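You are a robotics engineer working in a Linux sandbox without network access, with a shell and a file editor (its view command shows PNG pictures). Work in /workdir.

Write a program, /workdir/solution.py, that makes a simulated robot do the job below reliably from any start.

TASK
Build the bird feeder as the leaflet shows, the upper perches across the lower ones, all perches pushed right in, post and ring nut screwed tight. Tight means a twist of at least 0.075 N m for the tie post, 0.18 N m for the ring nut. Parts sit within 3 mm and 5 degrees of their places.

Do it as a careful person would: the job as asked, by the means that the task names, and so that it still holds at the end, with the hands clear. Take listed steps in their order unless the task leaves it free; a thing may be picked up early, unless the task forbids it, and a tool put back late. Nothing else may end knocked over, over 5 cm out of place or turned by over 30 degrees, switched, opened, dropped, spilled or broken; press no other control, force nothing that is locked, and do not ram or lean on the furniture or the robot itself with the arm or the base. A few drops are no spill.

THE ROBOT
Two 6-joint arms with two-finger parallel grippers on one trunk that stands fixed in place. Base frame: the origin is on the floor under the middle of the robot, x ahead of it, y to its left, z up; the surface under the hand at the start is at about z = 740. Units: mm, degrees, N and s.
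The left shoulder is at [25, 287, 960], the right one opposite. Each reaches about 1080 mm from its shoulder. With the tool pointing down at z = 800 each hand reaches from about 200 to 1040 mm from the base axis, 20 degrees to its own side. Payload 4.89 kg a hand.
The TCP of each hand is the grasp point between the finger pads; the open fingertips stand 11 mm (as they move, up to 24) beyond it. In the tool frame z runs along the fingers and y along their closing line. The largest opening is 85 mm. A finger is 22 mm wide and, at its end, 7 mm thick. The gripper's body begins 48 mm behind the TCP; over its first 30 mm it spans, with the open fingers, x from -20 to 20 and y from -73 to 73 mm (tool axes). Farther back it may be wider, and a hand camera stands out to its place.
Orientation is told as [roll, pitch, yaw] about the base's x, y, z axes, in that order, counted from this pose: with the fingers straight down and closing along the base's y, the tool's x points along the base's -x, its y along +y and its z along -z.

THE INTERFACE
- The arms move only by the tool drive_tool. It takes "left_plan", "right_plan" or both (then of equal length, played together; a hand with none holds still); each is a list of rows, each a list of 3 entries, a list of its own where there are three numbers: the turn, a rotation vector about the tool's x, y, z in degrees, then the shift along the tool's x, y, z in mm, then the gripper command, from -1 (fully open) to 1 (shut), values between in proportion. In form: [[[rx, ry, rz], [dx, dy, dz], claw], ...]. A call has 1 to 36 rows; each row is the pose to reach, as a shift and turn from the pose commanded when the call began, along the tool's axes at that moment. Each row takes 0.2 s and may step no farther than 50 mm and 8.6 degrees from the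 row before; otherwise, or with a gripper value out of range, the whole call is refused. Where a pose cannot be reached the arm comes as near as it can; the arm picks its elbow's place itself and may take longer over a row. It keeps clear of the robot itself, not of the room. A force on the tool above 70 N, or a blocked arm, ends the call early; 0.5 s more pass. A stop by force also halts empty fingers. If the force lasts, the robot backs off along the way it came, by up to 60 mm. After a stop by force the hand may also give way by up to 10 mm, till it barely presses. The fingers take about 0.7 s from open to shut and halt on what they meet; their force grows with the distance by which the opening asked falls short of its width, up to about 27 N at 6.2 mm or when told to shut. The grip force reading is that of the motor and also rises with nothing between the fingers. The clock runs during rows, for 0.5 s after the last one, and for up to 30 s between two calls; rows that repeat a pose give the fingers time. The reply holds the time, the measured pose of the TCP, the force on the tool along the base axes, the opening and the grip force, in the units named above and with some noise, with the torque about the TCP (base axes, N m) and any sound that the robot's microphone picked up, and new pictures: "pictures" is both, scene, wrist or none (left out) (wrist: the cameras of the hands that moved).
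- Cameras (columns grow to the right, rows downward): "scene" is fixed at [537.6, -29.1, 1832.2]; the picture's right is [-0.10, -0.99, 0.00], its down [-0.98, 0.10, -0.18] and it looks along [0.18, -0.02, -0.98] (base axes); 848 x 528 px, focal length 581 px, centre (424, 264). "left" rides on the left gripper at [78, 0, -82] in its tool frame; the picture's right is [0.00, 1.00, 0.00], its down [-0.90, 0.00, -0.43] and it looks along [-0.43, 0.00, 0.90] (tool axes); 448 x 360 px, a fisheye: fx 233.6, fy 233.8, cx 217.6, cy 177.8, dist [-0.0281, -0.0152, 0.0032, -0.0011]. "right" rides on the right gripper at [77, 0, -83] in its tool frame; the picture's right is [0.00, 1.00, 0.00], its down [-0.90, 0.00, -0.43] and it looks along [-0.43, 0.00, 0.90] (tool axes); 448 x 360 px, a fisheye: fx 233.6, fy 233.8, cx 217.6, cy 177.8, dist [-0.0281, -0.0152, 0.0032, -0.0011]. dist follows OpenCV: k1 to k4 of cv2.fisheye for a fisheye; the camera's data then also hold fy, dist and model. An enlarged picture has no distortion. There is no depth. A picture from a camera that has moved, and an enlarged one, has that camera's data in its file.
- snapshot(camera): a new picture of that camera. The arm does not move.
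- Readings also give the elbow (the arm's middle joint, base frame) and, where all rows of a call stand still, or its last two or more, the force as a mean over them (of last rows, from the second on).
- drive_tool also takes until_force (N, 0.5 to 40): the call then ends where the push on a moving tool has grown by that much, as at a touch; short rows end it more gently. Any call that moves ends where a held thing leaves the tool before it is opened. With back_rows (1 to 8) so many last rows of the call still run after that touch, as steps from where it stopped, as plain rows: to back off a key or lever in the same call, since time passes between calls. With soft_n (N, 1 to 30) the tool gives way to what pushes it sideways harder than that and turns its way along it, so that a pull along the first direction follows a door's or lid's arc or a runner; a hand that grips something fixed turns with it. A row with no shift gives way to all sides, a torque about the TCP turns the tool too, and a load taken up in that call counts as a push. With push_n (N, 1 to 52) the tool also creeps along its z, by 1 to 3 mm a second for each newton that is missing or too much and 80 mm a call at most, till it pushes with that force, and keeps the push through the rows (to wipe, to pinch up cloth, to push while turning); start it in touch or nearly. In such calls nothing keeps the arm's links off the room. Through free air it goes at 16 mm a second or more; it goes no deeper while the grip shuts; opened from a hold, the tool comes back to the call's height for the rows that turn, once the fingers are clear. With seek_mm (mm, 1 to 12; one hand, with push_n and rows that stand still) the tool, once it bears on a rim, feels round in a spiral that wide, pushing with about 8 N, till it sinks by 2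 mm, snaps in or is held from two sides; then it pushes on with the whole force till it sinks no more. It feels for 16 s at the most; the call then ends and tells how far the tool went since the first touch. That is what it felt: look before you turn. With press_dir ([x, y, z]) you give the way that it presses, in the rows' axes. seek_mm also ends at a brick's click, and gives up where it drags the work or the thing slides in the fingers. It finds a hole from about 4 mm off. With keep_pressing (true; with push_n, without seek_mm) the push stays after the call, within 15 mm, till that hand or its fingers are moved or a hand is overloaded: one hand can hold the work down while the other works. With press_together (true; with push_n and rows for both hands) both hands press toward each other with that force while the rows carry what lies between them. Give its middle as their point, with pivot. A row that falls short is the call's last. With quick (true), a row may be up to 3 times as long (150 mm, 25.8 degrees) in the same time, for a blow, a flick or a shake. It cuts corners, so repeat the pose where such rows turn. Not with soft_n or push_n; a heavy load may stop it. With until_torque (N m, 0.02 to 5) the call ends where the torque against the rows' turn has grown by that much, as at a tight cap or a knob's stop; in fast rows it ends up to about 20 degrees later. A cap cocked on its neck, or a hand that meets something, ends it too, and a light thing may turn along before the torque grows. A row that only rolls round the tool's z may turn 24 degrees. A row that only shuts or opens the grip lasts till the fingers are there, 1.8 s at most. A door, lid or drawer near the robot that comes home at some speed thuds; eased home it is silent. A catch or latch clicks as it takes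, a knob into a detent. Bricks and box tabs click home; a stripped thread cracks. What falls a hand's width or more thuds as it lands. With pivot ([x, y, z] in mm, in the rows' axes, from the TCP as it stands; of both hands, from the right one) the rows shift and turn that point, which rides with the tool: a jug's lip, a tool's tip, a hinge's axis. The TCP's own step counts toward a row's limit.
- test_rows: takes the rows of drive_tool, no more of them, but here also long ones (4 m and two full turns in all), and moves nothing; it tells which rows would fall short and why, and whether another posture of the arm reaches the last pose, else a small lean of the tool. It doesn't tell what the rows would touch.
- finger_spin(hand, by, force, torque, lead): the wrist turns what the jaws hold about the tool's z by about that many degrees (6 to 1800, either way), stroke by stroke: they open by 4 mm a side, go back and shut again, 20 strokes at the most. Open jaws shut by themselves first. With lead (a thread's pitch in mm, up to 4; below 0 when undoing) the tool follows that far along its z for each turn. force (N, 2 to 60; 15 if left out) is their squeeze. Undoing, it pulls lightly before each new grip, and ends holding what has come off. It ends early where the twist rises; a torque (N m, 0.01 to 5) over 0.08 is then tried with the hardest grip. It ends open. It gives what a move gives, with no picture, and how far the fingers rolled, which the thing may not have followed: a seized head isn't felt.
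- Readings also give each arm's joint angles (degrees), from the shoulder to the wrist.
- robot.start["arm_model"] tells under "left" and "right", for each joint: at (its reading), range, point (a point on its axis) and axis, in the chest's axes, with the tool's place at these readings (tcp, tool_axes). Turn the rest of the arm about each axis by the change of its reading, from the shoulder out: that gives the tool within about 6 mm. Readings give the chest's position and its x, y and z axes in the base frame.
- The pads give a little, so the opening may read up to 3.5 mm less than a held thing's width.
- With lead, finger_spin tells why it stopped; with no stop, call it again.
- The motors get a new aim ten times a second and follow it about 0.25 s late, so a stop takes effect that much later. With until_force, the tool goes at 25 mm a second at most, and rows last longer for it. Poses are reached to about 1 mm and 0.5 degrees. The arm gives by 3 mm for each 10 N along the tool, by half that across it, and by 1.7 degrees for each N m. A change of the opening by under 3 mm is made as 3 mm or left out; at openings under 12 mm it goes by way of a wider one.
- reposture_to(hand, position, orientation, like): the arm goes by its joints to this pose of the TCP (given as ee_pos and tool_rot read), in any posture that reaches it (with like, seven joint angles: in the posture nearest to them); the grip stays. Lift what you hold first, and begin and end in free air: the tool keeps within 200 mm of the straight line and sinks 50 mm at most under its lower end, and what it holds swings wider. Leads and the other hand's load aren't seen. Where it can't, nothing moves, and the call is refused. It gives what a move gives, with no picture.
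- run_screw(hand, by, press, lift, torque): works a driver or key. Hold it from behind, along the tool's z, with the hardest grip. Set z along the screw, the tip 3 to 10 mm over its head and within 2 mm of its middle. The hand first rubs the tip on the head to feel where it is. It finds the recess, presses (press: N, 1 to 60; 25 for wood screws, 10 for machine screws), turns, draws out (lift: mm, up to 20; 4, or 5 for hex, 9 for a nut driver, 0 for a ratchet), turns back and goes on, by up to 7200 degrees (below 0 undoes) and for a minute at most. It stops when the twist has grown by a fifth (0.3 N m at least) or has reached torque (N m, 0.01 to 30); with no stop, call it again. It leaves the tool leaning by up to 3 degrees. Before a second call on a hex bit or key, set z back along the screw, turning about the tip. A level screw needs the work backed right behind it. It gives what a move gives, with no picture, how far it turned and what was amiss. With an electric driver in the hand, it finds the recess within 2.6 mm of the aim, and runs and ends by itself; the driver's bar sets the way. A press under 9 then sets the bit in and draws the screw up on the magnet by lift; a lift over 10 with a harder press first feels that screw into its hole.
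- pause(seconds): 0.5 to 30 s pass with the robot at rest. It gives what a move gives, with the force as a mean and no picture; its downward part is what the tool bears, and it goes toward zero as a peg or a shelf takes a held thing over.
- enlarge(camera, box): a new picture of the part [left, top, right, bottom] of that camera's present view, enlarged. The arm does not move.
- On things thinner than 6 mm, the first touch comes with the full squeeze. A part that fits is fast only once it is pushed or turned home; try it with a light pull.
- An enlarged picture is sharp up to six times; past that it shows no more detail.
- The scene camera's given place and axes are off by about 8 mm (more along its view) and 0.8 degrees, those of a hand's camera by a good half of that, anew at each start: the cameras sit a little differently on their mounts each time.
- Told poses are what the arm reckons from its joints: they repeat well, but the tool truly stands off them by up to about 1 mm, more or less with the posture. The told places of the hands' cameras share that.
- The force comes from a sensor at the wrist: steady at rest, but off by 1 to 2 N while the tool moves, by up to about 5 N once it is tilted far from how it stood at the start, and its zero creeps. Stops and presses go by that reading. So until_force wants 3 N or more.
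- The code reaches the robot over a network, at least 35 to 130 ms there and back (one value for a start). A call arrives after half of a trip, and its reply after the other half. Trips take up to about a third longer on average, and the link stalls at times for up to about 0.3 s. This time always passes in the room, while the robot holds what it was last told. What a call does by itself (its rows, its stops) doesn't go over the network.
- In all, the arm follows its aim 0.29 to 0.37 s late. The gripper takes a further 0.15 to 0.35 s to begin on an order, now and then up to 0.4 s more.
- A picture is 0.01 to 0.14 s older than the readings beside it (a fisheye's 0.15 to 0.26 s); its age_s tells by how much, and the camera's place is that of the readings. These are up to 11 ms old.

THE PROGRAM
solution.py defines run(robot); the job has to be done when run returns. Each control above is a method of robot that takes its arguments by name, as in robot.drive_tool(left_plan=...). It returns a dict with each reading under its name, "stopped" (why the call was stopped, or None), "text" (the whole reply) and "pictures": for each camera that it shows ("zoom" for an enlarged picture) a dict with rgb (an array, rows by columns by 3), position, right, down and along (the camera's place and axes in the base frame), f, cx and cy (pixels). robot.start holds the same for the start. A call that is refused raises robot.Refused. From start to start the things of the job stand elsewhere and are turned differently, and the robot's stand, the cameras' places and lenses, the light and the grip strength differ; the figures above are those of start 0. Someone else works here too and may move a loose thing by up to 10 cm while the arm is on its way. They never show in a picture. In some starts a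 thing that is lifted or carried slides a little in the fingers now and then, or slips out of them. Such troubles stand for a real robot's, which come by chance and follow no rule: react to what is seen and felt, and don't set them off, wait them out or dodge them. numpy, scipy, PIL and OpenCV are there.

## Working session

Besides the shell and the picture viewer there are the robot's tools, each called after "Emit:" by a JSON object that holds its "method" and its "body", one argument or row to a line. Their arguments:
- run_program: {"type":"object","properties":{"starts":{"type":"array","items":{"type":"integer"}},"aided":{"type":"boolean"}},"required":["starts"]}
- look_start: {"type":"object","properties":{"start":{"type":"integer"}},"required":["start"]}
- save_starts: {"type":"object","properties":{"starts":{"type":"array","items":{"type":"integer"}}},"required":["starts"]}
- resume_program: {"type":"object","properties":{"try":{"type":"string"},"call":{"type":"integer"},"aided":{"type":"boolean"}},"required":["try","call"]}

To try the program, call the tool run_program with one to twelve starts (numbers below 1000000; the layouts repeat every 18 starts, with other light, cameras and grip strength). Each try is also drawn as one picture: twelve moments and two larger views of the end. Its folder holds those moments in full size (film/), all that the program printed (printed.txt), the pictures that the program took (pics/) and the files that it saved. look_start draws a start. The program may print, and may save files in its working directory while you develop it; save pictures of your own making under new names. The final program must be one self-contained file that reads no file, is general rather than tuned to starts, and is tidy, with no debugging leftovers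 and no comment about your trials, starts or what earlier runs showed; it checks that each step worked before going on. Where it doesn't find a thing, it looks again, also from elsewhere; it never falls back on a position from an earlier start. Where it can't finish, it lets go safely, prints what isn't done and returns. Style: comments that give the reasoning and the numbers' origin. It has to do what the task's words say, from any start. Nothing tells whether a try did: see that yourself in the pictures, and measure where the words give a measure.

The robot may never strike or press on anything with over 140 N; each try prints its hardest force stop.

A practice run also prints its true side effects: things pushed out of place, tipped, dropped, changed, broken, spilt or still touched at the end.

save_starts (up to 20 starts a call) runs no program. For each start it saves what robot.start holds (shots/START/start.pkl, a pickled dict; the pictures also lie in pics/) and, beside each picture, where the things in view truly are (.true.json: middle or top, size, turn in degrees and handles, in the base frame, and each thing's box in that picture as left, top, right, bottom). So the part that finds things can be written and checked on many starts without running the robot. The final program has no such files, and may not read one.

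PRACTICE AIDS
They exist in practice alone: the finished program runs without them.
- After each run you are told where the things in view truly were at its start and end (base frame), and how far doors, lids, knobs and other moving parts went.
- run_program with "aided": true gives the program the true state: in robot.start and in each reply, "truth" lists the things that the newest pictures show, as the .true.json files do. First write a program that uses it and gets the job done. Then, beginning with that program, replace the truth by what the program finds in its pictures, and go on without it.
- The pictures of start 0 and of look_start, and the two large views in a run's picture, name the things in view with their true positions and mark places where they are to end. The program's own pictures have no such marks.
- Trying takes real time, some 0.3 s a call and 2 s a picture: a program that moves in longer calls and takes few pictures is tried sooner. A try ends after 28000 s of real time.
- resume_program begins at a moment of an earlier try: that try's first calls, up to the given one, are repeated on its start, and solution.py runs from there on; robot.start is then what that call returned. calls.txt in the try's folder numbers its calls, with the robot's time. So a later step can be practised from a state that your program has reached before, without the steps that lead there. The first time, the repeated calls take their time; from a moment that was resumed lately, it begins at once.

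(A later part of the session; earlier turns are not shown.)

```bash
cd /workdir; cat src/e_plan.py src/d_arm.py
```

```text
# ------------------------------------------------------------------ planning

STANDOFF = 65  # this far ahead of the TCP a part is in the middle of the hand camera's picture
OPEN = 11  # the jaws open this much wider than what they take: 5 mm a side, several times the error of a look
TRANSIT = 825  # above the tallest loose part but the post, in case something lies where it was not seen


class Thing:
    """A part and where it is; measured tells that it was seen from nearby as it lies.

    home is its place in the dish's axes once it is built in, and done tells that it was checked there.
    """

    def __init__(self, kind, at):
        self.kind, self.pose, self.measured, self.home, self.done = kind, at, False, None, False

    @property
    def middle(self):
        return apply(self.pose, self.kind.shape.middle)

    @property
    def lowest(self):
        return apply(self.pose, self.kind.shape.corners)[:, 2].min()

    @property
    def cloud(self):
        return apply(self.pose, self.kind.shape.skin)


def box_distance(points, boxes):
    """For each point, how far it is outside the nearest box (a little less near corners)."""
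    points, low, high = np.ascontiguousarray(points.T), boxes[:, 0, :, None], boxes[:, 1, :, None]
    return np.maximum(low - points, points - high).max(1).min(0)


def hand_distance(points, tool, boxes):
    points = apply(inv(tool), points)
    points[:, 1] = np.abs(points[:, 1])
    return box_distance(points, boxes)


def swept(boxes):
    """The boxes as they come in along the tool's z from the standoff."""
    return boxes - np.array([Z * STANDOFF, Z * 0])


def box_corners(boxes):
    corners = boxes[:, np.indices((2, 2, 2)).reshape(3, 8).T, [0, 1, 2]].reshape(-1, 3)
    return np.vstack([corners, corners * [1, -1, 1]])


def arm_cloud(side, tool, gap):
    """Points all over an arm and its hand, for the other one to keep clear of."""
    points = [apply(tool, hand_shape(round(gap)).skin), apply(tool, block((37, 62, 87, 111), (-21, 0, 21), (-125, -97, -69)))]
    q = joints_for(side, tool)
    if not np.isnan(q[0]):
        points.append((forward(side, q)[1][:, None] + BALL * unit(block(*[(-3, -1, 1, 3)] * 3))).reshape(-1, 3))
    return np.vstack(points)


class Room:
    """What an arm has to keep clear of: clouds of points, the table top, and what stands at its ends."""

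    def __init__(self, clouds, table):
        self.points, self.table = np.vstack(clouds), table
        self.tree = cKDTree(self.points)
        cells, cell_of = np.unique(np.round(self.points / 20), axis=0, return_inverse=True)
        self.cells, self.cell_of = cells * 20, cell_of.ravel()

    def _nearest(self, distance, enough):
        # No point is more than 18 mm from the middle of its cell, so most cells need no closer look.
        return distance(self.points[(distance(self.cells) < enough + 18)[self.cell_of]]).min(initial=enough)

    def hand_slack(self, tool, boxes, enough):
        aside = self.table.off_ends(apply(tool, box_corners(boxes))).min() - 15  # the table's ends are known to about that
        return min(self._nearest(lambda points: hand_distance(points, tool, boxes), enough), aside)

    def load_slack(self, shape, at, enough):
        box = np.array([[shape.corners.min(0), shape.corners.max(0)]])
        return self._nearest(lambda points: box_distance(apply(inv(at), points), box), enough)

    def arm_slack(self, balls, enough):
        apart = self.tree.query(balls, distance_upper_bound=BALL + enough)[0].min()
        return min(apart, balls[:, 2].min() - TRAY, self.table.off_ends(balls).min(), BALL + enough) - BALL


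@lru_cache(None)
def grasps_of(kind):
    """Ways to hold a kind of part: the tool's poses in the part's axes, the widths, and how poor each hold is."""
    shape, found = kind.shape, []
    # A round part that lies low can be taken aslant only by a corner of the pads, so poorer holds are kept for it.
    poorer = 3.5 if len(kind.alike) == ROUND else 2
    for closing, width, best in kind.pinches:
        u, tip = np.roll(closing, 1), fingertip(width)
        face = best + block(np.arange(-35, 36.0), np.arange(-35, 36.0), (0,)) @ np.array([u, np.cross(closing, u), closing])
        for side, depth in itertools.product((-1, 1), (-.45, .45)):
            face = face[shape.distance(face + closing * side * (width / 2 + depth)) * depth > 0]
        step = float(np.clip(np.sqrt(len(face)) / 8, 2, 6))
        offsets = list(itertools.product(np.arange(-4, 5) * step, np.arange(-30, 16, step)))
        # Nothing else of the part may come within 1.5 mm of the hand, on the way in or when it has shut.
        boxes = np.vstack([hand_boxes(width + 4, width + 4), swept(hand_boxes(width + OPEN, width + OPEN))]) + [[-1.5], [1.5]]
        for degrees, roll in itertools.product(range(0, 360, 15), (1, -1)):
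            along = rot(closing * degrees) @ u
            frame = pose(np.c_[np.cross(closing * roll, along), closing * roll, along], best)
            touch, choices = apply(inv(frame), face)[:, ::2], []
            for offset in offsets:
                on = touch - offset
                on = on[(np.abs(on[:, 0]) < 10) & (on[:, 1] < tip - 1) & (on[:, 1] > tip - 34)]
                if len(on) > min(.15 * len(face), 30):
                    x, z = on.mean(0)
                    # Good: a wide patch, near the best place, on the middle of the pad's front half.
                    choices.append((7 / np.sqrt(on.var(0).sum()) + 6 / np.sqrt(len(on)) + norm([x, z] + np.array(offset)) / 14
                                    + abs(x) / 8 + max(tip - z - 15, 0) / 8 + max(6 - tip + z, 0) / 2, offset))
            depths = set()
            for cost, (x, z) in sorted(choices):
                tool = frame @ shift([x, 0, z])
                key = (z, np.sign(x) if abs(x) > step else 0)
                if key not in depths and cost < min(choices)[0] + poorer and hand_distance(shape.skin, tool, boxes).min() > 0:
                    depths.add(key)
                    found.append((tool, width, cost))
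    return tuple(np.array(column) for column in zip(*found))


class Site:
    """A place where a hand is to hold a part.

    poses: the part's poses to choose from. way: motions that the held part goes through, the first being none.
    floor: how low a finger may go. extra(tools): a further cost, if any. bias: a cost for each of the poses.
    """

    def __init__(self, poses, way, room, floor=TRAY, extra=None, bias=0):
        self.poses, self.way, self.room = np.array(poses), np.array(way), room
        self.floor, self.extra, self.bias = floor, extra, bias

    def path(self, tools):
        return np.concatenate([(tools @ shift(-Z * STANDOFF))[..., None, :, :], self.way @ tools[..., None, :, :]], -3)

    def strain(self, side, holds, widths, wanted=True):
        """For each wanted hold and each pose, the part of the cost that is quick to reckon: reach, joint limits, height."""
        cost = np.full((len(holds), len(self.poses)), np.inf)
        downward = holds[:, :3, 2] @ self.poses[:, 2, :3].T < -.2
        for width in np.unique(widths):
            pairs = np.argwhere(downward & (wanted & (widths == width))[:, None])
            for first in range(0, len(pairs), 10000):  # in batches, as there may be millions
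                g, v = pairs[first:first + 10000].T
                tools = self.poses[v] @ holds[g]
                low = (tools[:, 2, :3] @ box_corners(hand_boxes(width, width + OPEN)).T).min(1) + tools[:, 2, 3]
                g, v, tools, low = (column[low > self.floor + 1] for column in (g, v, tools, low))
                q = joints_for(side, self.path(tools))
                c = (np.maximum(1 - np.minimum(q - LOWEST, HIGHEST - q) / 18, 0) ** 2).sum(2).max(1) * 2
                c += np.maximum(TRAY + 2.5 - low, 0) / 2 + (1 + tools[:, 2, 2]) ** 2 * 2 + np.abs(q[:, 1, 5]) / 600
                c += self.extra(tools) if self.extra else 0
                cost[g, v] = np.where(np.abs(np.diff(q, axis=1)).max((1, 2)) < 100, c, np.inf)
        return cost + self.bias

    def crowding(self, side, tool, width, least=1):
        """The rest of the cost: it rises as hand or arm come within 8 mm of anything, and they have to keep the least."""
        path = self.path(tool)
        empty, holding = swept(hand_boxes(width, width + OPEN)), hand_boxes(width, width)
        # The palm and the camera are known less well than the fingers, and move more when the tool turns.
        for boxes in (empty, holding):
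            boxes[3:] += np.array([[-2], [2]]) * (1 + least)
        slack = self.room.arm_slack(forward(side, joints_for(side, path))[1].reshape(-1, 3), 30) / 3
        for k, T in enumerate(path[1:]):
            if slack > least:
                slack = min(slack, self.room.hand_slack(T, holding if k else empty, 8))
        return (8 - min(slack, 8)) ** 2 / 12 if slack > least else np.inf


def choose(side, grasps, sites, limit=np.inf):
    """The grasp that suits all the sites best: (cost, width, tool pose at each site, number of the pose taken there).

    None if there is none under the limit. Clearances are slow to reckon, so only the front runner's are.
    """
    holds, widths, poor = grasps
    costs, total = [], poor
    for site in sites:
        costs.append(site.strain(side, holds, widths, total < limit))
        total = total + costs[-1].min(1)
    done = [np.zeros(cost.shape, bool) for cost in costs]
    for _ in range(8000):
        g = total.argmin()
        if not total[g] < limit:
            break
        taken = [int(cost[g].argmin()) for cost in costs]
        tools = [site.poses[v] @ holds[g] for site, v in zip(sites, taken)]
        open_ = [s for s, v in enumerate(taken) if not done[s][g, v]]
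        if not open_:
            return float(total[g]), float(widths[g]), tools, taken
        s, v = open_[0], taken[open_[0]]
        done[s][g, v] = True
        # A grasp is chosen with a mm to spare, so that it still serves when it has turned out a little otherwise.
        costs[s][g, v] += sites[s].crowding(side, tools[s], widths[g], int(len(holds) > 1))
        total[g] = poor[g] + sum(cost[g].min() for cost in costs)
    return None


def handiness(side, grasps, site, poses):
    """For each pose in which a part might lie in the open, the cost of taking it from there to a site."""
    holds, widths, poor = grasps
    strains = site.strain(side, holds, widths)
    costs = poor + strains.min(1)
    for g in np.flatnonzero(np.isfinite(costs)):
        costs[g] += site.crowding(side, site.poses[strains[g].argmin()] @ holds[g], widths[g])

    def cramped(tools):
        balls = forward(side, joints_for(side, lying.path(tools)))[1]
        return np.where(np.minimum(balls[..., 2] - TRAY, site.room.table.off_ends(balls)).min((1, 2)) > BALL + 12, 0, np.inf)

    best, lying = np.argsort(costs)[:150], Site(poses, [np.eye(4)], None, extra=cramped)
    return (costs[best, None] + lying.strain(side, holds[best], widths[best])).min(0)


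def route(arm, target, room, margin=25):
    """Poses from where an arm is to a target, by straight runs in joint space between a few trial postures.

    The way keeps margin mm from everything and stays above TRANSIT, except close to its ends. What the hand
    carries stays low over the table, where it can be picked up again if it slips; an empty hand stays off the trunk.
    """
    side, ends = arm.side, np.array([arm.tool, target])
    nearest = room.table.front + 20 - 12 * (25 - margin) if arm.load else 320
    q_ends = joints_for(side, ends)
    if np.isnan(q_ends[0, 0]):
        q_ends[0] = arm.joints
    if np.isnan(q_ends[1, 0]):
        raise Trouble(f"the {arm.name} arm does not reach where it should go")
    boxes = hand_boxes(arm.gap, arm.gap)
    corners = box_corners(boxes)
    if arm.load:
        corners = np.vstack([corners, apply(arm.hold, arm.load.kind.shape.corners)])

    def slack(tool, balls):
        points = apply(tool, corners)
        least = min(room.hand_slack(tool, boxes, margin), room.arm_slack(balls, margin), room.table.off_ends(points).min())
        if arm.load:
            least = min(least, room.load_slack(arm.load.kind.shape, tool @ arm.hold, margin))
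        return np.array([least - margin, points[:, 2].min() - TRANSIT, tool[0, 3] - nearest])

    short = [np.minimum(slack(T, balls), 0) - 2 for T, balls in zip(*forward(side, q_ends))]

    def is_free(q):
        tool, balls = forward(side, q)
        away = [np.maximum(norm(tool[:3, 3] - T[:3, 3]) - np.array([35, 0, 0]), 0) for T in ends]
        allowed = [np.minimum(s + np.array([.25, .5, .2]) * mm, 0) for s, mm in zip(short, away)]
        return (slack(tool, balls) >= np.minimum(*allowed)).all()

    def length(a, b):
        """In rows: joint speeds that keep the tool under 40 mm and 7 degrees a row."""
        return np.sqrt((((b - a) / [2.5, 3, 4, 7, 7, 7]) ** 2).sum(-1))

    def risk(q):
        """The higher a load is when it slips, the more it upsets; it bounces on by some 25 mm and a third of its height."""
        x, _, z = (forward(side, q)[0] @ arm.hold @ shift(arm.load.kind.shape.middle))[:, :3, 3].T
        over_edge = np.exp(np.minimum(room.table.front - x, 0) / (25 + np.maximum(z - TABLE, 0) / 3))
        return np.maximum(z - TRANSIT - 15, 0) / 18 + 30 * over_edge

    def run(a, b, steps):
        return a + (b - a) * steps[:, None]

    random = np.random.default_rng(0)
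    vias = [shift(Z * up - unit(np.r_[T[:2, 3] - PAN[:2] * [1, side], 0]) * back) @ T
            for T in ends for up in (0, 50, 110, 190, 280) for back in (0, 70, 150) if up or back]
    for T, way in itertools.product(ends, range(-90, 91, 45) if arm.load else ()):
        vias += [shift(rot(Z * way) @ X * 130 + Z * up) @ T for up in (0, TRANSIT + 12 - apply(T, corners)[:, 2].min())]
    nodes = np.vstack([q_ends, joints_for(side, np.array(vias))])
    nodes = nodes[~np.isnan(nodes[:, 0])]
    checked = {}
    for extra in (0, 40, 120):
        a, b = nodes[random.integers(len(nodes), size=(2, extra))]
        blends = np.clip(a + (b - a) * random.random((extra, 6)) + random.normal(0, [4, 6, 8, 15, 15, 15], (extra, 6)), LOWEST, HIGHEST)
        nodes = np.vstack([nodes] + [q for q in blends if is_free(q)])
        graph, weights = length(nodes[:, None], nodes) + 1, 1 + (risk(nodes) if arm.load else np.zeros(len(nodes)))
        graph *= (weights[:, None] + weights) / 2
        while True:
            for (i, j), free in checked.items():
                if not free:
                    graph[i, j] = graph[j, i] = np.inf
            distance, before = dijkstra(graph, indices=1, return_predecessors=True)
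            if np.isinf(distance[0]):
                break
            chain = [0]
            while chain[-1] != 1:
                chain.append(int(before[chain[-1]]))
            for i, j in zip(chain, chain[1:]):
                if (i, j) not in checked:
                    steps = np.linspace(0, 1, int(2.5 * length(nodes[i], nodes[j])) + 4)[1:]
                    checked[i, j] = all(is_free(q) for q in random.permutation(run(nodes[i], nodes[j], steps)))
                if not checked[i, j]:
                    break
            else:
                return rows_along(side, nodes[chain], ends)
    if margin > 10:
        return route(arm, target, room, margin - 8)
    raise Trouble(f"there is no free way for the {arm.name} arm")


def rows_along(side, postures, ends):
    """Tool poses, a row apart, along straight runs between postures; they slow down at each corner."""
    poses = []
    for a, b in zip(postures, postures[1:]):
        fine = forward(side, np.linspace(a, b, 30))[0]
        steps = np.abs([norm(six(inv(A) @ B).reshape(2, 3), axis=1) for A, B in zip(fine, fine[1:])]) / [40, 7]
        poses += list(forward(side, a + (b - a) * eased(steps.max() * 29)[:, None])[0])
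    return poses[:-1] + [ends[1]]
# ---------------------------------------------------------------------- arms
# Link lengths are those of robot.start["arm_model"]; the right arm is the left one's mirror image.
# The program works out the joints itself, so that it knows where the wrist and forearm go.

LEFT, RIGHT = 1, -1
DOWN = np.diag([-1.0, 1, -1])
PAN = np.array([60, 420, 960.0])
STRAIGHT = np.array([[-1.0, 0, 0], [0, 0, -1], [0, -1, 0]])  # the tool's axes with all joints at zero
# The joints' ranges less a margin; that also keeps the elbow and the wrist off their singular postures.
LOWEST, HIGHEST = np.array([[-120, -85, 14, -55, 22, -166], [120, 105, 155, 262, 158, 166]])
BALL = 56  # radius of the balls that enclose the arm's links
WIDEST = 85


def swivel(axis, degrees):
    a, K = np.radians(degrees)[..., None, None], np.cross(np.eye(3), axis)
    return np.eye(3) + np.sin(a) * K + (1 - np.cos(a)) * (K @ K)


def mirror(side, poses):
    flip = np.array([1, side, 1, 1])
    return poses * flip * flip[:, None]


def joints_for(side, tools):
    """Joint angles, elbow up, for any array of tool poses; NaN where the arm does not reach."""
    tools = mirror(side, tools)
    x, y, z = np.moveaxis(tools[..., :3, 3] - 242 * tools[..., :3, 2] - PAN, -1, 0)
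    with np.errstate(invalid="ignore"):
        out = np.sqrt(x * x + y * y - 134 ** 2)
        pan = -np.arctan2(y, x) - np.arctan2(134, out)
        R = swivel(Z, np.degrees(pan)) @ tools[..., :3, :3] @ STRAIGHT
        pitch = np.arctan2(R[..., 0, 1], R[..., 2, 1])
        u, v = out - 100 * np.cos(pitch), z + 100 * np.sin(pitch)
        elbow = np.arccos((u * u + v * v - 425 ** 2 - 392 ** 2) / (2 * 425 * 392))
        lift = np.arctan2(u, v) - np.arctan2(392 * np.sin(elbow), 425 + 392 * np.cos(elbow))
        q = np.degrees(np.stack([pan, lift, elbow, (lift + elbow - pitch + 1.3) % (2 * np.pi) - 1.3,
                                 np.arccos(R[..., 1, 1]), np.arctan2(R[..., 1, 0], -R[..., 1, 2])], -1))
    return np.where(((q > LOWEST) & (q < HIGHEST)).all(-1, keepdims=True), q, np.nan)


def forward(side, q):
    """The tool's pose and the centres of the arm's balls, for any array of joint angles."""
    pan, lift, elbow, pitch, yaw, roll = np.moveaxis(q, -1, 0)
    plane = swivel(Z, -pan)
    upper, fore, link = (plane @ swivel(Y, a) for a in (lift, lift + elbow, lift + elbow - pitch))
    R = link @ swivel(X, yaw) @ swivel(Y, roll) @ STRAIGHT
    aside = 134 * plane[..., 1]
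    legs = [(425 * upper[..., 2], 5), (aside, 2), (392 * fore[..., 2], 6), (-aside, 2), (100 * link[..., 0], 2), (50 * R[..., 2], 1)]
    balls = (PAN - aside)[..., None, :] + np.cumsum(np.stack([leg / n for leg, n in legs for _ in range(n)], -2), -2)
    tools = np.zeros(pan.shape + (4, 4))
    tools[..., :3, :3], tools[..., :3, 3], tools[..., 3, 3] = R, balls[..., -1, :] + 192 * R[..., 2], 1
    return mirror(side, tools), balls * [1, side, 1]


def fingertip(gap):
    """How far the fingertips stand beyond the TCP: 11 mm when open, 24 mm when nearly shut."""
    return 24 - 13 * (max(gap / 2 - 4.6, 0) / 37.9) ** 2.1


def hand_boxes(narrow, wide):
    """(low, high) corners, in tool axes and on the +y side, of the hand as it moves between two openings."""
    inner, outer, near, far = narrow / 2, wide / 2, fingertip(wide), fingertip(narrow)
    return np.array([[(-11, inner, near - 37.5), (11, outer + 7.5, far)],  # pad
                     [(-8, inner + 7, near - 37.5), (8, outer + 15, far - 12)],  # back of the finger
                     [(-19.5, inner + 1.5, near - 60), (19.5, outer + 31, far - 38.5)],  # knuckle
                     [(-20, -75, -85), (20, 61 + .28 * outer, -48)],  # palm and linkage
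                     [(-38, -38, -142), (38, 38, -78)],  # body
                     [(-59, -20, -126), (-37, 20, -78)],  # block at its back
                     [(37, -21, -125), (111, 21, -69)]])  # camera


@lru_cache(None)
def hand_shape(gap):
    return Shape(mirrored([block(*box.T) for box in hand_boxes(gap, gap)[:6]], 1), step=8)


def eased(steps):
    """Shares of a way that is so many full steps long, with shorter steps at both ends."""
    n = int(steps) + 3 if steps > 2 else int(steps) + 1
    weights = np.minimum(np.minimum(np.arange(n), np.arange(n)[::-1]) + 1, 3)
    return np.cumsum(weights) / weights.sum()


class Arm:
    """One arm with its hand and camera.

    load: the thing it holds. taken, hold: that thing's pose in tool axes, as it was gripped and as it was last seen.
    goal: where it is to go, in the dish's axes.
    width: the opening that the jaws shut to. aimed: where the tool would stand if nothing pushed on it.
    """

    def __init__(self, robot, side):
        self.robot, self.side, self.name = robot, side, "left" if side == LEFT else "right"
        self.read(robot.start)
        self.asked = self.width = self.gap
        self.load = self.taken = self.hold = self.goal = None
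        self.lens = {key: value for key, value in robot.start["pictures"][self.name].items() if key != "rgb"}
        self.camera = inv(self.tool) @ Picture.told(robot.start["pictures"][self.name]).camera
        self.mount = np.eye(4)  # from the camera's told place to its true one, in tool axes

    def read(self, reply):
        position, angles, joints, self.force, self.torque = (np.array(reply[f"{self.name}_{key}"]) for key in (
            "ee_pos", "tool_rot", "joint angles", "contact_force", "wrist_torque"))
        self.gap = float(reply[f"{self.name}_finger_gap"])
        self.tool = self.aimed = pose(Rotation.from_euler("xyz", angles, degrees=True).as_matrix() @ DOWN, position)
        self.joints = np.delete(joints, 2)  # the third reading is a joint that this arm does not have
        return reply

    def drive(self, poses, **options):
        """Goes through the poses; returns the last reply."""
        while True:
            # In free air the rows are reckoned from the measured pose, so that errors do not add up.
            rows = [six(inv(self.aimed if self.is_pressing else self.tool) @ T) for T in poses[:36]]
            # Past half a turn a rotation vector flips, so a new call begins before that.
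            rows = list(itertools.takewhile(lambda row: norm(row[3:]) < 170, rows))
            claw = float(np.clip(1 - 2 * self.asked / WIDEST, -1, 1))
            plan = [[row[3:].tolist(), row[:3].tolist(), claw] for row in rows]
            reply = self.read(self.robot.drive_tool(**{self.name + "_plan": plan}, **options))
            reached, poses = poses[len(rows) - 1], poses[len(rows):]
            if not reply["stopped"] and "push_n" not in options:
                self.aimed = reached
            if self.load:
                self.load.pose = self.tool @ self.hold
                if self.is_empty:
                    raise Trouble(f"the {self.load.kind.name} slipped out of the {self.name} hand")
            if reply["stopped"] or not poses or not self.is_at(reached, 6):
                return reply

    @property
    def hand(self):
        """The hand as something that hides things from a camera."""
        return hand_shape(round(self.gap)), self.tool

    @property
    def is_empty(self):
        return self.gap < self.width - 5

    @property
    def is_pressing(self):
        """The arm gives by 1.5 to 3 mm for each 10 N, so that a push shows as a lag behind its aim."""
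        return 1.5 < norm((self.aimed - self.tool)[:3, 3]) < 25 and norm(self.force) > 5

    @property
    def grasp(self):
        """The present hold on the load, in the form that grasps_of gives."""
        return inv(self.hold)[None], np.array([self.width]), np.zeros(1)

    def is_at(self, target, mm):
        off = six(inv(self.tool) @ target)
        return norm(off[:3]) < mm and norm(off[3:]) < 1.4

    def line(self, target, step):
        """Poses along the straight way to a target; rows may be 50 mm and 8.6 degrees long, and these stay under that."""
        way = six(inv(self.tool) @ target)
        return [self.tool @ motion(way * share) for share in eased(max(norm(way[:3]) / step, norm(way[3:]) / 7))]

    def follow(self, poses):
        """Moves through free air. The last pose is repeated so that the arm is at rest when it is read."""
        reply = self.drive(poses + poses[-1:])
        if reply["stopped"] or not self.is_at(poses[-1], 8):
            raise Trouble(f"the {self.name} arm was stopped on its way ({reply['stopped'] or 'fell short'})")

    def move(self, target, step=25):
        self.follow(self.line(target, step))

    def feel(self, target, force, step):
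        """Moves until the push has grown by force; returns the mm that are left of the way."""
        way = unit(target[:3, 3] - self.tool[:3, 3])
        self.drive(self.line(target, step), until_force=force)
        return float((target[:3, 3] - self.tool[:3, 3]) @ way)

    def grip(self, gap):
        if self.is_pressing:
            # The push is eased off first, or the hand would lunge as it lets go.
            self.drive([self.tool] * 2)
        self.asked, self.aimed = gap, self.tool
        self.drive([self.tool])

    def open_to(self, gap):
        if self.asked == 0 or abs(gap - self.gap) > 2:
            self.grip(gap)

    def seek(self, way, width, force):
        """Pushes along a way and feels round for a hole."""
        self.drive([self.tool] * 2, push_n=force, seek_mm=width, press_dir=(way @ self.tool[:3, :3]).tolist())

    def tighten(self, torque):
        """Spins what the jaws hold down a thread of 1 mm pitch; tells whether the twist rose well above torque."""
        stalls = 0
        for _ in range(7):  # a call makes about three turns, and the threads take about six
            # A good third more leaves room for the sensor's error.
            stop = self.read(self.robot.finger_spin(hand=self.name, by=1800, force=20, torque=1.2 * torque + .022, lead=1))["stopped"]
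            stalls += bool(stop)
            if "torque asked for" in (stop or ""):
                return True
            if stalls == 3:
                # A weak grip slips before that, and the reply tells at what twist.
                return any(float(twist) > 1.1 * torque for twist in re.findall(r"about ([\d.]+) N m", stop))
        return False

    def picture(self, point, radius):
        """An enlarged picture of what is within radius of a point."""
        x, y, z = apply(inv(self.tool @ self.mount @ self.camera), point)
        off_axis = np.arctan2(np.hypot(x, y), z)
        bent = off_axis * (1 + np.dot(self.lens["dist"], off_axis ** np.array([2, 4, 6, 8])))
        middle = np.array([self.lens["cx"], self.lens["cy"]]) + self.lens["f"] * bent * unit(np.array([x, y]))
        # A box of under 75 px would be enlarged more than six times, which shows no more.
        half = np.clip(self.lens["f"] * np.arctan(radius / norm([x, y, z])), 38, 150)
        middle = np.clip(middle, half, np.array([448, 360]) - half)
        box = np.r_[middle - half, middle + half].astype(int).tolist()
        told = Picture.told(self.robot.enlarge(camera=self.name, box=box)["pictures"]["zoom"])
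        return told.seen_from(about(self.tool, self.mount) @ told.camera)

    def overview(self):
        """A picture of all the table that lies before the fingers, from tiles of 22 degrees that overlap a little."""
        self.open_to(WIDEST)
        eye = (self.tool @ self.camera)[:3, 3]
        tiles = [self.picture(eye + rot(-Y * pitch) @ rot(X * aside) @ Z * -500, 100) for pitch in (2, 20, 38) for aside in range(-38, 39, 19)]
        return Picture.stitched(tiles).less(*self.hand)
```

```bash
cd /workdir; cat src/b_parts.py; cat dev/harness.py; cat dev/x_inject.py; cat build.py; cat lg
```

```text
# --------------------------------------------------------------------- parts
# The kit's sizes, as measured in the hand cameras' pictures (to about 0.2 mm).

def dish_shape():
    def wall(section):
        return np.array([(x, side * x, z) for x, z in section for side in (-1, 1)])

    rim = wall([(64.8, 3.8), (67, 15), (64, 15), (61.1, 3.8)])
    socket = wall([(28, 3.8), (28, 26), (25.9, 26), (25, 24.9), (25, 3.8)])
    floors = [block((-64.8, 64.8), (-64.8, 64.8), (0, 3.8)), block((-25, 25), (-25, 25), (3.8, 16))]
    return Shape(four_sides([rim, socket]) + floors, turned=[(Z, [(16, 2.9), (26.5, 2.9), (28, 2)])], step=2.5)


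def collar_shape():
    """Slots and perch holes face +x and -x; the lips on the plain walls enter the dish or a tube."""
    lip = np.vstack([block((-24.7, 24.7), (21.55, 24.65), (3, 61)), block((-22.55, 22.55), (21.55, 23.65), (0, 64))])
    jamb = prism([(12, 8), (27.8, 8), (27.8, 56), (14, 56), (12, 54)], 0, (24, 28))
    plain = [block((-28, 28), (24.65, 27.8), (8, 56)), lip]
    slotted = mirrored([jamb], 1) + [block((24, 28), (-12, 12), (8, 28)), block((9, 24), (-10, 10), (8, 28))]
    return Shape(mirrored(plain, 1) + mirrored(slotted, 0), circles=[(Z * 18 + X * x, X, 5.5) for x in (-28, 28)])


def port_shape():
    """The cheeks point along +x; the collar's wall runs in the groove between the two flanges."""
    flange = [(-13.2, -13.55), (13.2, -13.55), (15, -11.75), (15, 14), (-15, 14), (-15, -11.75)]
    cheek = prism([(-2.13, -13.55), (11.8, -13.55), (11.8, 6.4), (4.8, 14), (-2.13, 14)], 1, (10.4, 13))
    return Shape([prism(flange, 0, (-12, -9.4)), prism(flange, 0, (-4.93, -2.13)),
                  block((-9.4, -4.93), (-11.72, 11.72), (-13.55, 14)), block((-2.13, 11.8), (-13, 13), (-13.55, -11)),
                  block((9.2, 11.8), (-13, 13), (-13.55, -3.5))] + mirrored([cheek], 1),
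                 circles=[(X * -2.13, X, 7)], step=1)


def roof_shape():
    slopes = np.vstack([block((-58, 58), (-58, 58), (7, 9)), block((-16, 16), (-16, 16), (24,))])
    return Shape([slopes, block((-24.6, 24.6), (-24.6, 24.6), (0, 7))], turned=[(Z, [(24, 13.8), (36, 13.8)])],
                 circles=[(Z * 36, Z, 3.4)], step=2)


def turns(axis, count):
    return [turn(axis * 360 * k / count) for k in range(count)]


class Kind:
    """One kind of part.

    alike: the turns that leave it as it is. ups: its directions that can point up when it lies loose, likeliest first.
    pinches: (closing direction, width, best place for the pads) of the ways to hold it.
    """

    def __init__(self, name, count, colour, shape, alike, ups, pinches):
        self.name, self.count, self.colour, self.shape = name, count, colour, shape
        self.alike, self.ups, self.pinches = alike, ups, pinches


ROUND = 24  # a round part is planned as if it had this many sides
DISH = Kind("dish", 1, "green", dish_shape(), turns(Z, 4), [Z], [(Y, 56, Z * 18)])
COLLAR = Kind("collar", 2, "green", collar_shape(), turns(Z, 2), [Z, Y, X, -Z], [(Y, 55.6, Z * 36), (X, 56, Z * 36)])
ROOF = Kind("roof", 1, "green", roof_shape(), turns(Z, 4), [Z, -Z], [(Y, 27.6, Z * 31)])
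PORT = Kind("port", 4, "yellow", port_shape(), turns(Z, 1), [Z, X, -X, Y, -Y, -Z],
            [(Y, 26, X * 5), (Y, 30, X * -7), (Z, 27.55, np.array([-5, 0, .22])), (X, 23.8, np.array([-.1, 0, -4]))])
TUBE = Kind("tube", 2, "any", Shape(four_sides([block((24.95, 28), (-28, 28), (0, 40))]), clear=True),
            turns(Z, 4), [Z, X], [(Y, 56, Z * 22)])
PERCH = Kind("perch", 4, "orange", Shape(turned=[(X, [(-37.5, 2.8), (-36, 4), (-20.7, 4), (-20.7, 6), (36, 6), (37.5, 4.7)])]),
             turns(X, ROUND), [Z], [(Y, 12, X * 9)])
POST = Kind("post", 1, "any", Shape(turned=[(Z, [(0, 6.5), (180, 6.5), (180, 2.9), (232.5, 2.9), (234, 2)])], step=1),
            turns(Z, ROUND), [Z, X], [(Y, 13, Z * 105)])
WASHER = Kind("washer", 1, "black", Shape(turned=[(Z, [(0, 11), (9, 11)])], circles=[(Z * 9, Z, 4.9)], step=1),
              turns(Z, ROUND), [Z, X], [(Y, 22, Z * 5)])
# On its side the nut tips over onto its ring, the more the flatter that lies.
NUT_UPS = [rot(Z * roll) @ rot(Y * tip) @ X for roll, tip in ((0, 17), (22, 15), (-22, 15), (55, 5), (-55, 5), (90, 0))] + [Z]
NUT = Kind("ring nut", 1, "yellow", Shape(turned=[(Z, [(0, 12), (12.1, 12), (17, 3)])], circles=[(Z * 0, Z, 4.55)],
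                                           hoop=(Z * 26.6, X, 10.35, 2.07), step=1),
           turns(Z, ROUND), NUT_UPS, [(Y, 24, Z * 6)])
LEAFLET = Kind("leaflet", 1, "white", Shape([prism([(0, 0), (2, 0), (152, 261), (150, 261)], 1, (-210, 210))], step=6),
               turns(Z, 1), [Z], [])
# What a perch and the post are presented in, each in the axes of its part.
CRADLE = Kind("rack", 0, "any", Shape([block((x - 4, x + 4), ys, zs) for x in (-12, 26) for ys, zs in (
    ((-21, 21), (-13, -6)), ((6, 9.6), (-6, -1)), ((-9.6, -6), (-6, -1)))]), [], [], [])
HOLDER = Kind("holder", 0, "any", Shape(turned=[(Z, [(0, 15.5), (20, 15.5)])]), [], [], [])
# The post's ends hardly show, so it is found and measured by its foot, with the holder round it.
FOOT = Kind("foot", 1, "any", Shape(turned=[(Z, [(0, 15.5), (20, 15.5), (20, 6.5), (80, 6.5)])], circles=[(Z * 20, Z, 10)]),
            turns(Z, ROUND), [Z], [])
KINDS = [ROOF, COLLAR, PORT, NUT, PERCH, POST, WASHER, TUBE]




# ======================================================== development harness
import pickle as _pk, time as _tm, os as _os, traceback as _tb, glob as _gl, json as _js
np.set_printoptions(precision=1, suppress=True, linewidth=200)
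_LOG = open('log.txt', 'w', buffering=1)
def _log(*a): _print(*a, file=_LOG)
_KINDS = {k.name + str(k.count): k for k in KINDS + [DISH, LEAFLET, HOLDER, FOOT, CRADLE]}
_KINDS['holder1'] = HOLDER
class _Proxy:
    def __init__(s, r): s._r = r; s.n = 0; s.start = r.start; s.Refused = r.Refused; s.truth = None; s.t = 0
    def __getattr__(s, name):
        f = getattr(s._r, name)
        def g(**kw):
            s.n += 1
            r = f(**kw)
            if r.get('truth'):
                s.truth = r['truth']; C = [t['centre'] for t in s.truth if t['name'] == 'port collar']
                for t in s.truth:
                    for c in C:
                        d = np.array(t['centre']) - c
                        if t['name'] == 'perch' and abs(d[2] + 15) < 5 and 50.5 < norm(d[:2]) < 62: _log(f'  #{s.n} PERCH OUT {d}')
            s.t = r.get('time_s', s.t)
            if name not in ('enlarge', 'snapshot'):
                sd = 'left' if 'left_plan' in kw or kw.get('hand') == 'left' else 'right'
                rows = kw.get(sd + '_plan')
                o = {k: v for k, v in kw.items() if not k.endswith('_plan')}
                extra = [l.split('; the commanded')[0] for l in r['text'].split('\n') if l.strip() and not l.startswith(('left_', 'right_', 'chest', 'time', 'truth')) and 'joints allow' not in l]
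                _log(f"  #{s.n} {s.t:.0f}s {sd[0]} {len(rows) if rows else name} {o or ''} p{np.array(r[sd+'_ee_pos'])} r{np.array(r[sd+'_tool_rot']).round()} F{np.array(r[sd+'_contact_force'])} g{r[sd+'_finger_gap']}", *extra)
            return r
        return g
def _flat(o, memo):
    """classes of the solution cannot be pickled by name here, so they are stored as tagged dicts"""
    if isinstance(o, _Proxy): return ('@robot',)
    if isinstance(o, Picture):
        f = _os.path.abspath(f'past{o.eye[1]:.0f}.pkl')
        if not _os.path.exists(f): _pk.dump((cv2.imencode('.png', o.rgb)[1], o.camera, o.f, o.centre), open(f, 'wb'))
        return ('@pic', f)
    if isinstance(o, Kind): return ('@kind', o.name + str(o.count))
    if type(o).__name__ in ('Job', 'Arm', 'Thing', 'Table'):
        if id(o) in memo: return ('@ref', id(o))
        memo[id(o)] = 1
        return ('@obj', id(o), type(o).__name__, {k: _flat(v, memo) for k, v in o.__dict__.items()})
    if isinstance(o, dict) and any(isinstance(k, Kind) for k in o): return ('@dict', [_flat(v, memo) for v in o.items()])
    if isinstance(o, (list, tuple)): return ('@seq', type(o).__name__, [_flat(v, memo) for v in o])
    return ('@val', o)
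def _unflat(o, memo):
    if o[0] == '@robot': return _ROBOT
    if o[0] == '@pic':
        d = _pk.load(open(o[1], 'rb')); return Picture(cv2.imdecode(d[0], 1), *d[1:])
    if o[0] == '@kind': return _KINDS[o[1]]
    if o[0] == '@ref': return memo[o[1]]
    if o[0] == '@obj':
        x = memo[o[1]] = object.__new__(globals()[o[2]])
        for k, v in o[3].items(): setattr(x, k, _unflat(v, memo))
        return x
    if o[0] == '@dict': return dict(_unflat(v, memo) for v in o[1])
    if o[0] == '@seq': return {'list': list, 'tuple': tuple}[o[1]](_unflat(v, memo) for v in o[2])
    return o[1]
def _draw(p, items, name):
    im = ((p.rgb[:, :, ::-1] / 255.) ** .6 * 255).astype(np.uint8); sc = min(2, 900 / p.size.max())
    im = cv2.resize(im, None, fx=sc, fy=sc, interpolation=cv2.INTER_CUBIC)
    for sh, T, bl in items:
        for x, y in p.lines(sh, T, bl)[1]:
            cv2.circle(im, (int(((x + .5) * sc - .5) * 16), int(((y + .5) * sc - .5) * 16)), 10, (0, 0, 255), -1, cv2.LINE_AA, 4)
    _os.makedirs('fits', exist_ok=True); cv2.imwrite(f'fits/{name}.jpg', im)
_locate, _depth = locate, [0]
_NAMES = {id(k.shape): k.name for k in KINDS + [DISH, FOOT]}
def locate(picture, shape, expected, frame, sigma, blockers=(), tries=24, keep=4):
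    t0 = _tm.time(); fit = _locate(picture, shape, expected, frame, sigma, blockers, tries, keep)
    if not _depth[0]:
        nm = _NAMES.get(id(shape), 'feeder'); c = apply(fit.pose, shape.middle); tr = ''
        if _ROBOT.truth:
            e = min((c - t['centre'] for t in _ROBOT.truth), key=norm); tr = f'vs truth {e}' if norm(e) < 15 else ''
        _log(f"  #{_ROBOT.n} fit {nm} {fit.score:.2f} n{fit.count} at {c} moved {six(inv(frame) @ fit.pose @ inv(expected) @ frame)} {tr} {_tm.time()-t0:.1f}s")
        if picture.size.max() <= 448:
            _draw(picture, [(shape, fit.pose, blockers)], f'{_ROBOT.n:04d}_{nm.replace(" ", "")}')
            if KEEP:
                _pk.dump(dict(rgb=picture.rgb, camera=picture.camera, f=picture.f, centre=picture.centre, pose=fit.pose, expected=expected, frame=frame, sigma=sigma,
                          blockers=[(_NAMES.get(id(s)) or round(float(np.abs(s.solids[0][:, 1]).min() * 2)), T) for s, T in blockers]), open(f'fits/{_ROBOT.n:04d}_{nm.replace(" ", "")}.pkl', 'wb'))
    return fit
_recognise = recognise
def recognise(picture, kind, *a):
    _depth[0] += 1
    try: fit = _recognise(picture, kind, *a)
    finally: _depth[0] -= 1
    if fit and fit.merit > .3: _log(f"  recognised {kind.name} {fit.merit:.2f} at {apply(fit.pose, kind.shape.middle)} up {fit.pose[2,:3]}")
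    return fit
_choose = choose
def choose(side, grasps, sites, limit=np.inf):
    t0 = _tm.time(); p = _choose(side, grasps, sites, limit)
    _log(f"  plan {'LR'[side<0]}", p and f"{p[0]:.1f} " + ' '.join(f"z{T[:3,2]} x{T[:3,0]}" for T in p[2]), f"{_tm.time()-t0:.1f}s")
    return p
_route = route
def route(*a):
    t0 = _tm.time(); r = _route(*a)
    if _tm.time() - t0 > 2: _log(f'  route {len(r)} rows {_tm.time()-t0:.1f}s')
    return r
def run(robot):
    global _ROBOT
    _ROBOT = _Proxy(robot); first = 0
    if RESUME:
        first, _ROBOT.n, flat = _pk.load(open(f'/workdir/runs/{RESUME[0]}/ck{RESUME[1]}.pkl', 'rb'))
        job = _unflat(flat, {})
        if 'scene' not in robot.start.get('pictures', {}): _ROBOT.start = {**robot.start, 'pictures': {'scene': {'rgb': np.zeros((528, 848, 3))}}}
    else:
        job = Job(_ROBOT)
    t0 = _tm.time(); globals().get("PRE", lambda job: None)(job)
    # checkpoints of older versions
    for t in job.things: t.__dict__.setdefault('measured', False)
    for k, v in dict(mistaken=[], lost={}, shunned=[], last_looks=0, minded=False).items(): job.__dict__.setdefault(k, v)
    for a in job.arms: a.__dict__.setdefault("aimed", a.tool); a.__dict__.setdefault("goal", None)
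    while True:
        left = job.steps_left(); k = 19 - len(left)
        _pk.dump((k, _ROBOT.n, _flat(job, {})), open(f'ck{k}.pkl', 'wb'))
        _log(f'=== {k} {left[0][0] if left else "end"} call {_ROBOT.n} sim {_ROBOT.t:.0f}s real {_tm.time()-t0:.0f}s')
        if not left or k >= (LAST or 99):
            EXTRA(job)
            if not left: job.finish()
            break
        try:
            if not job.work(ROUNDS): print('GAVE UP', k, left[0][0]); job.finish(); break
        except Exception:
            _log(_tb.format_exc()); print('FAILED', k, left[0][0], _tb.format_exc()[-400:]); break
    _log('mounts', [six(a.mount).round(2).tolist() for a in job.arms])
_print = print
def print(*a, **k):
    _print(*a, **k)
    if not k: _log('!!!', *a)
    import sys
    if sys.exc_info()[0] not in (None, Trouble): _log('BUG', _tb.format_exc()); _print('BUG', _tb.format_exc()[-300:])

_short_of = Job.short_of
def _so(self, arm, out):
    d = _short_of(self, arm, out); _log('   left', round(d, 1)); return d
Job.short_of = _so
# test aid: lets go of the load in mid-air now and then, and makes it look like a slip
_follow = Arm.follow
_INJ = dict(rng=np.random.default_rng(int(_os.getcwd().split('start')[-1])), seen=set(), job=None)
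_ODDS = {'post': .35, 'collar': .15, 'port': .1, 'perch': .25, 'tube': .45, 'roof': .3, 'washer': .3, 'ring nut': .3}
def PRE(job): _INJ['job'] = job
def _slipping(self, poses):
    job, rng = _INJ['job'], _INJ['rng']
    key = job.steps_left() and job.steps_left()[0][0]
    if self.load and self.goal is not None and key not in _INJ['seen'] and len(poses) > 6:
        _INJ['seen'].add(key)
        if rng.random() < _ODDS[self.load.kind.name]:
            k = int(rng.integers(1, min(len(poses) - 3, 28))); rows = [six(inv(self.tool) @ T) for T in poses[:k + 4]]
            rows = list(itertools.takewhile(lambda row: norm(row[3:]) < 170, rows)); g = float(np.clip(1 - 2 * (self.gap + 10) / 85, -1, 1))
            self.read(_ROBOT.drive_tool(**{self.name + '_plan': [[r[3:].tolist(), r[:3].tolist(), 1. if i < k else g] for i, r in enumerate(rows)]}))
            print('INJECTED', key, 'at', (self.tool @ self.hold)[:3, 3].round(), 'front', job.table.front)
            _ROBOT.pause(seconds=1); self.drive([self.tool]); _log('   still held')
    return _follow(self, poses)
Arm.follow = _slipping
"""build.py            -> final solution.py
   build.py dev [RUN STEP] [last=N] [keep] [noretry] [extra=file] -> with the harness"""
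import sys,glob,pickle
a=sys.argv[1:]
src='\n\n'.join(open(f).read().rstrip('\n')+'\n' for f in sorted(glob.glob('/workdir/src/[a-z]_*.py')))
if a and a[0]=='dev':
    opt=dict(x.split('=') for x in a if '=' in x); pos=[x for x in a[1:] if '=' not in x and x not in('keep','noretry')]
    res=(pos[0],int(pos[1])) if pos else None
    src+=f"\nRESUME={res!r}\nLAST={opt.get('last')}\nKEEP={'keep' in a}\nROUNDS={opt.get('rounds',14)}\ndef EXTRA(job): pass\n"+open('/workdir/dev/harness.py').read()
    if 'extra' in opt: src+='\n'+open(opt['extra']).read()
    if res: print('resume',res[0],'call',pickle.load(open(f'/workdir/runs/{res[0]}/ck{res[1]}.pkl','rb'))[1])
compile(src,'s','exec'); open('/workdir/solution.py','w').write(src)
#!/bin/bash
# lg RUN FROMSTEP [TOSTEP] : compact log
d=$(ls -d /workdir/runs/$1* | head -1)
awk -v a=$2 -v b=${3:-99} '/^=== /{on=($2>=a && $2<=b)} on' $d/log.txt | sed -E 's/; the commanded pose is now the measured one//g; s/stopped in row [0-9]+ \((left|right) hand\)/STOP/; s/ +/ /g; s/\[ /[/g; s/ [0-9.]+s$//' | cut -c1-${W:-200}
```

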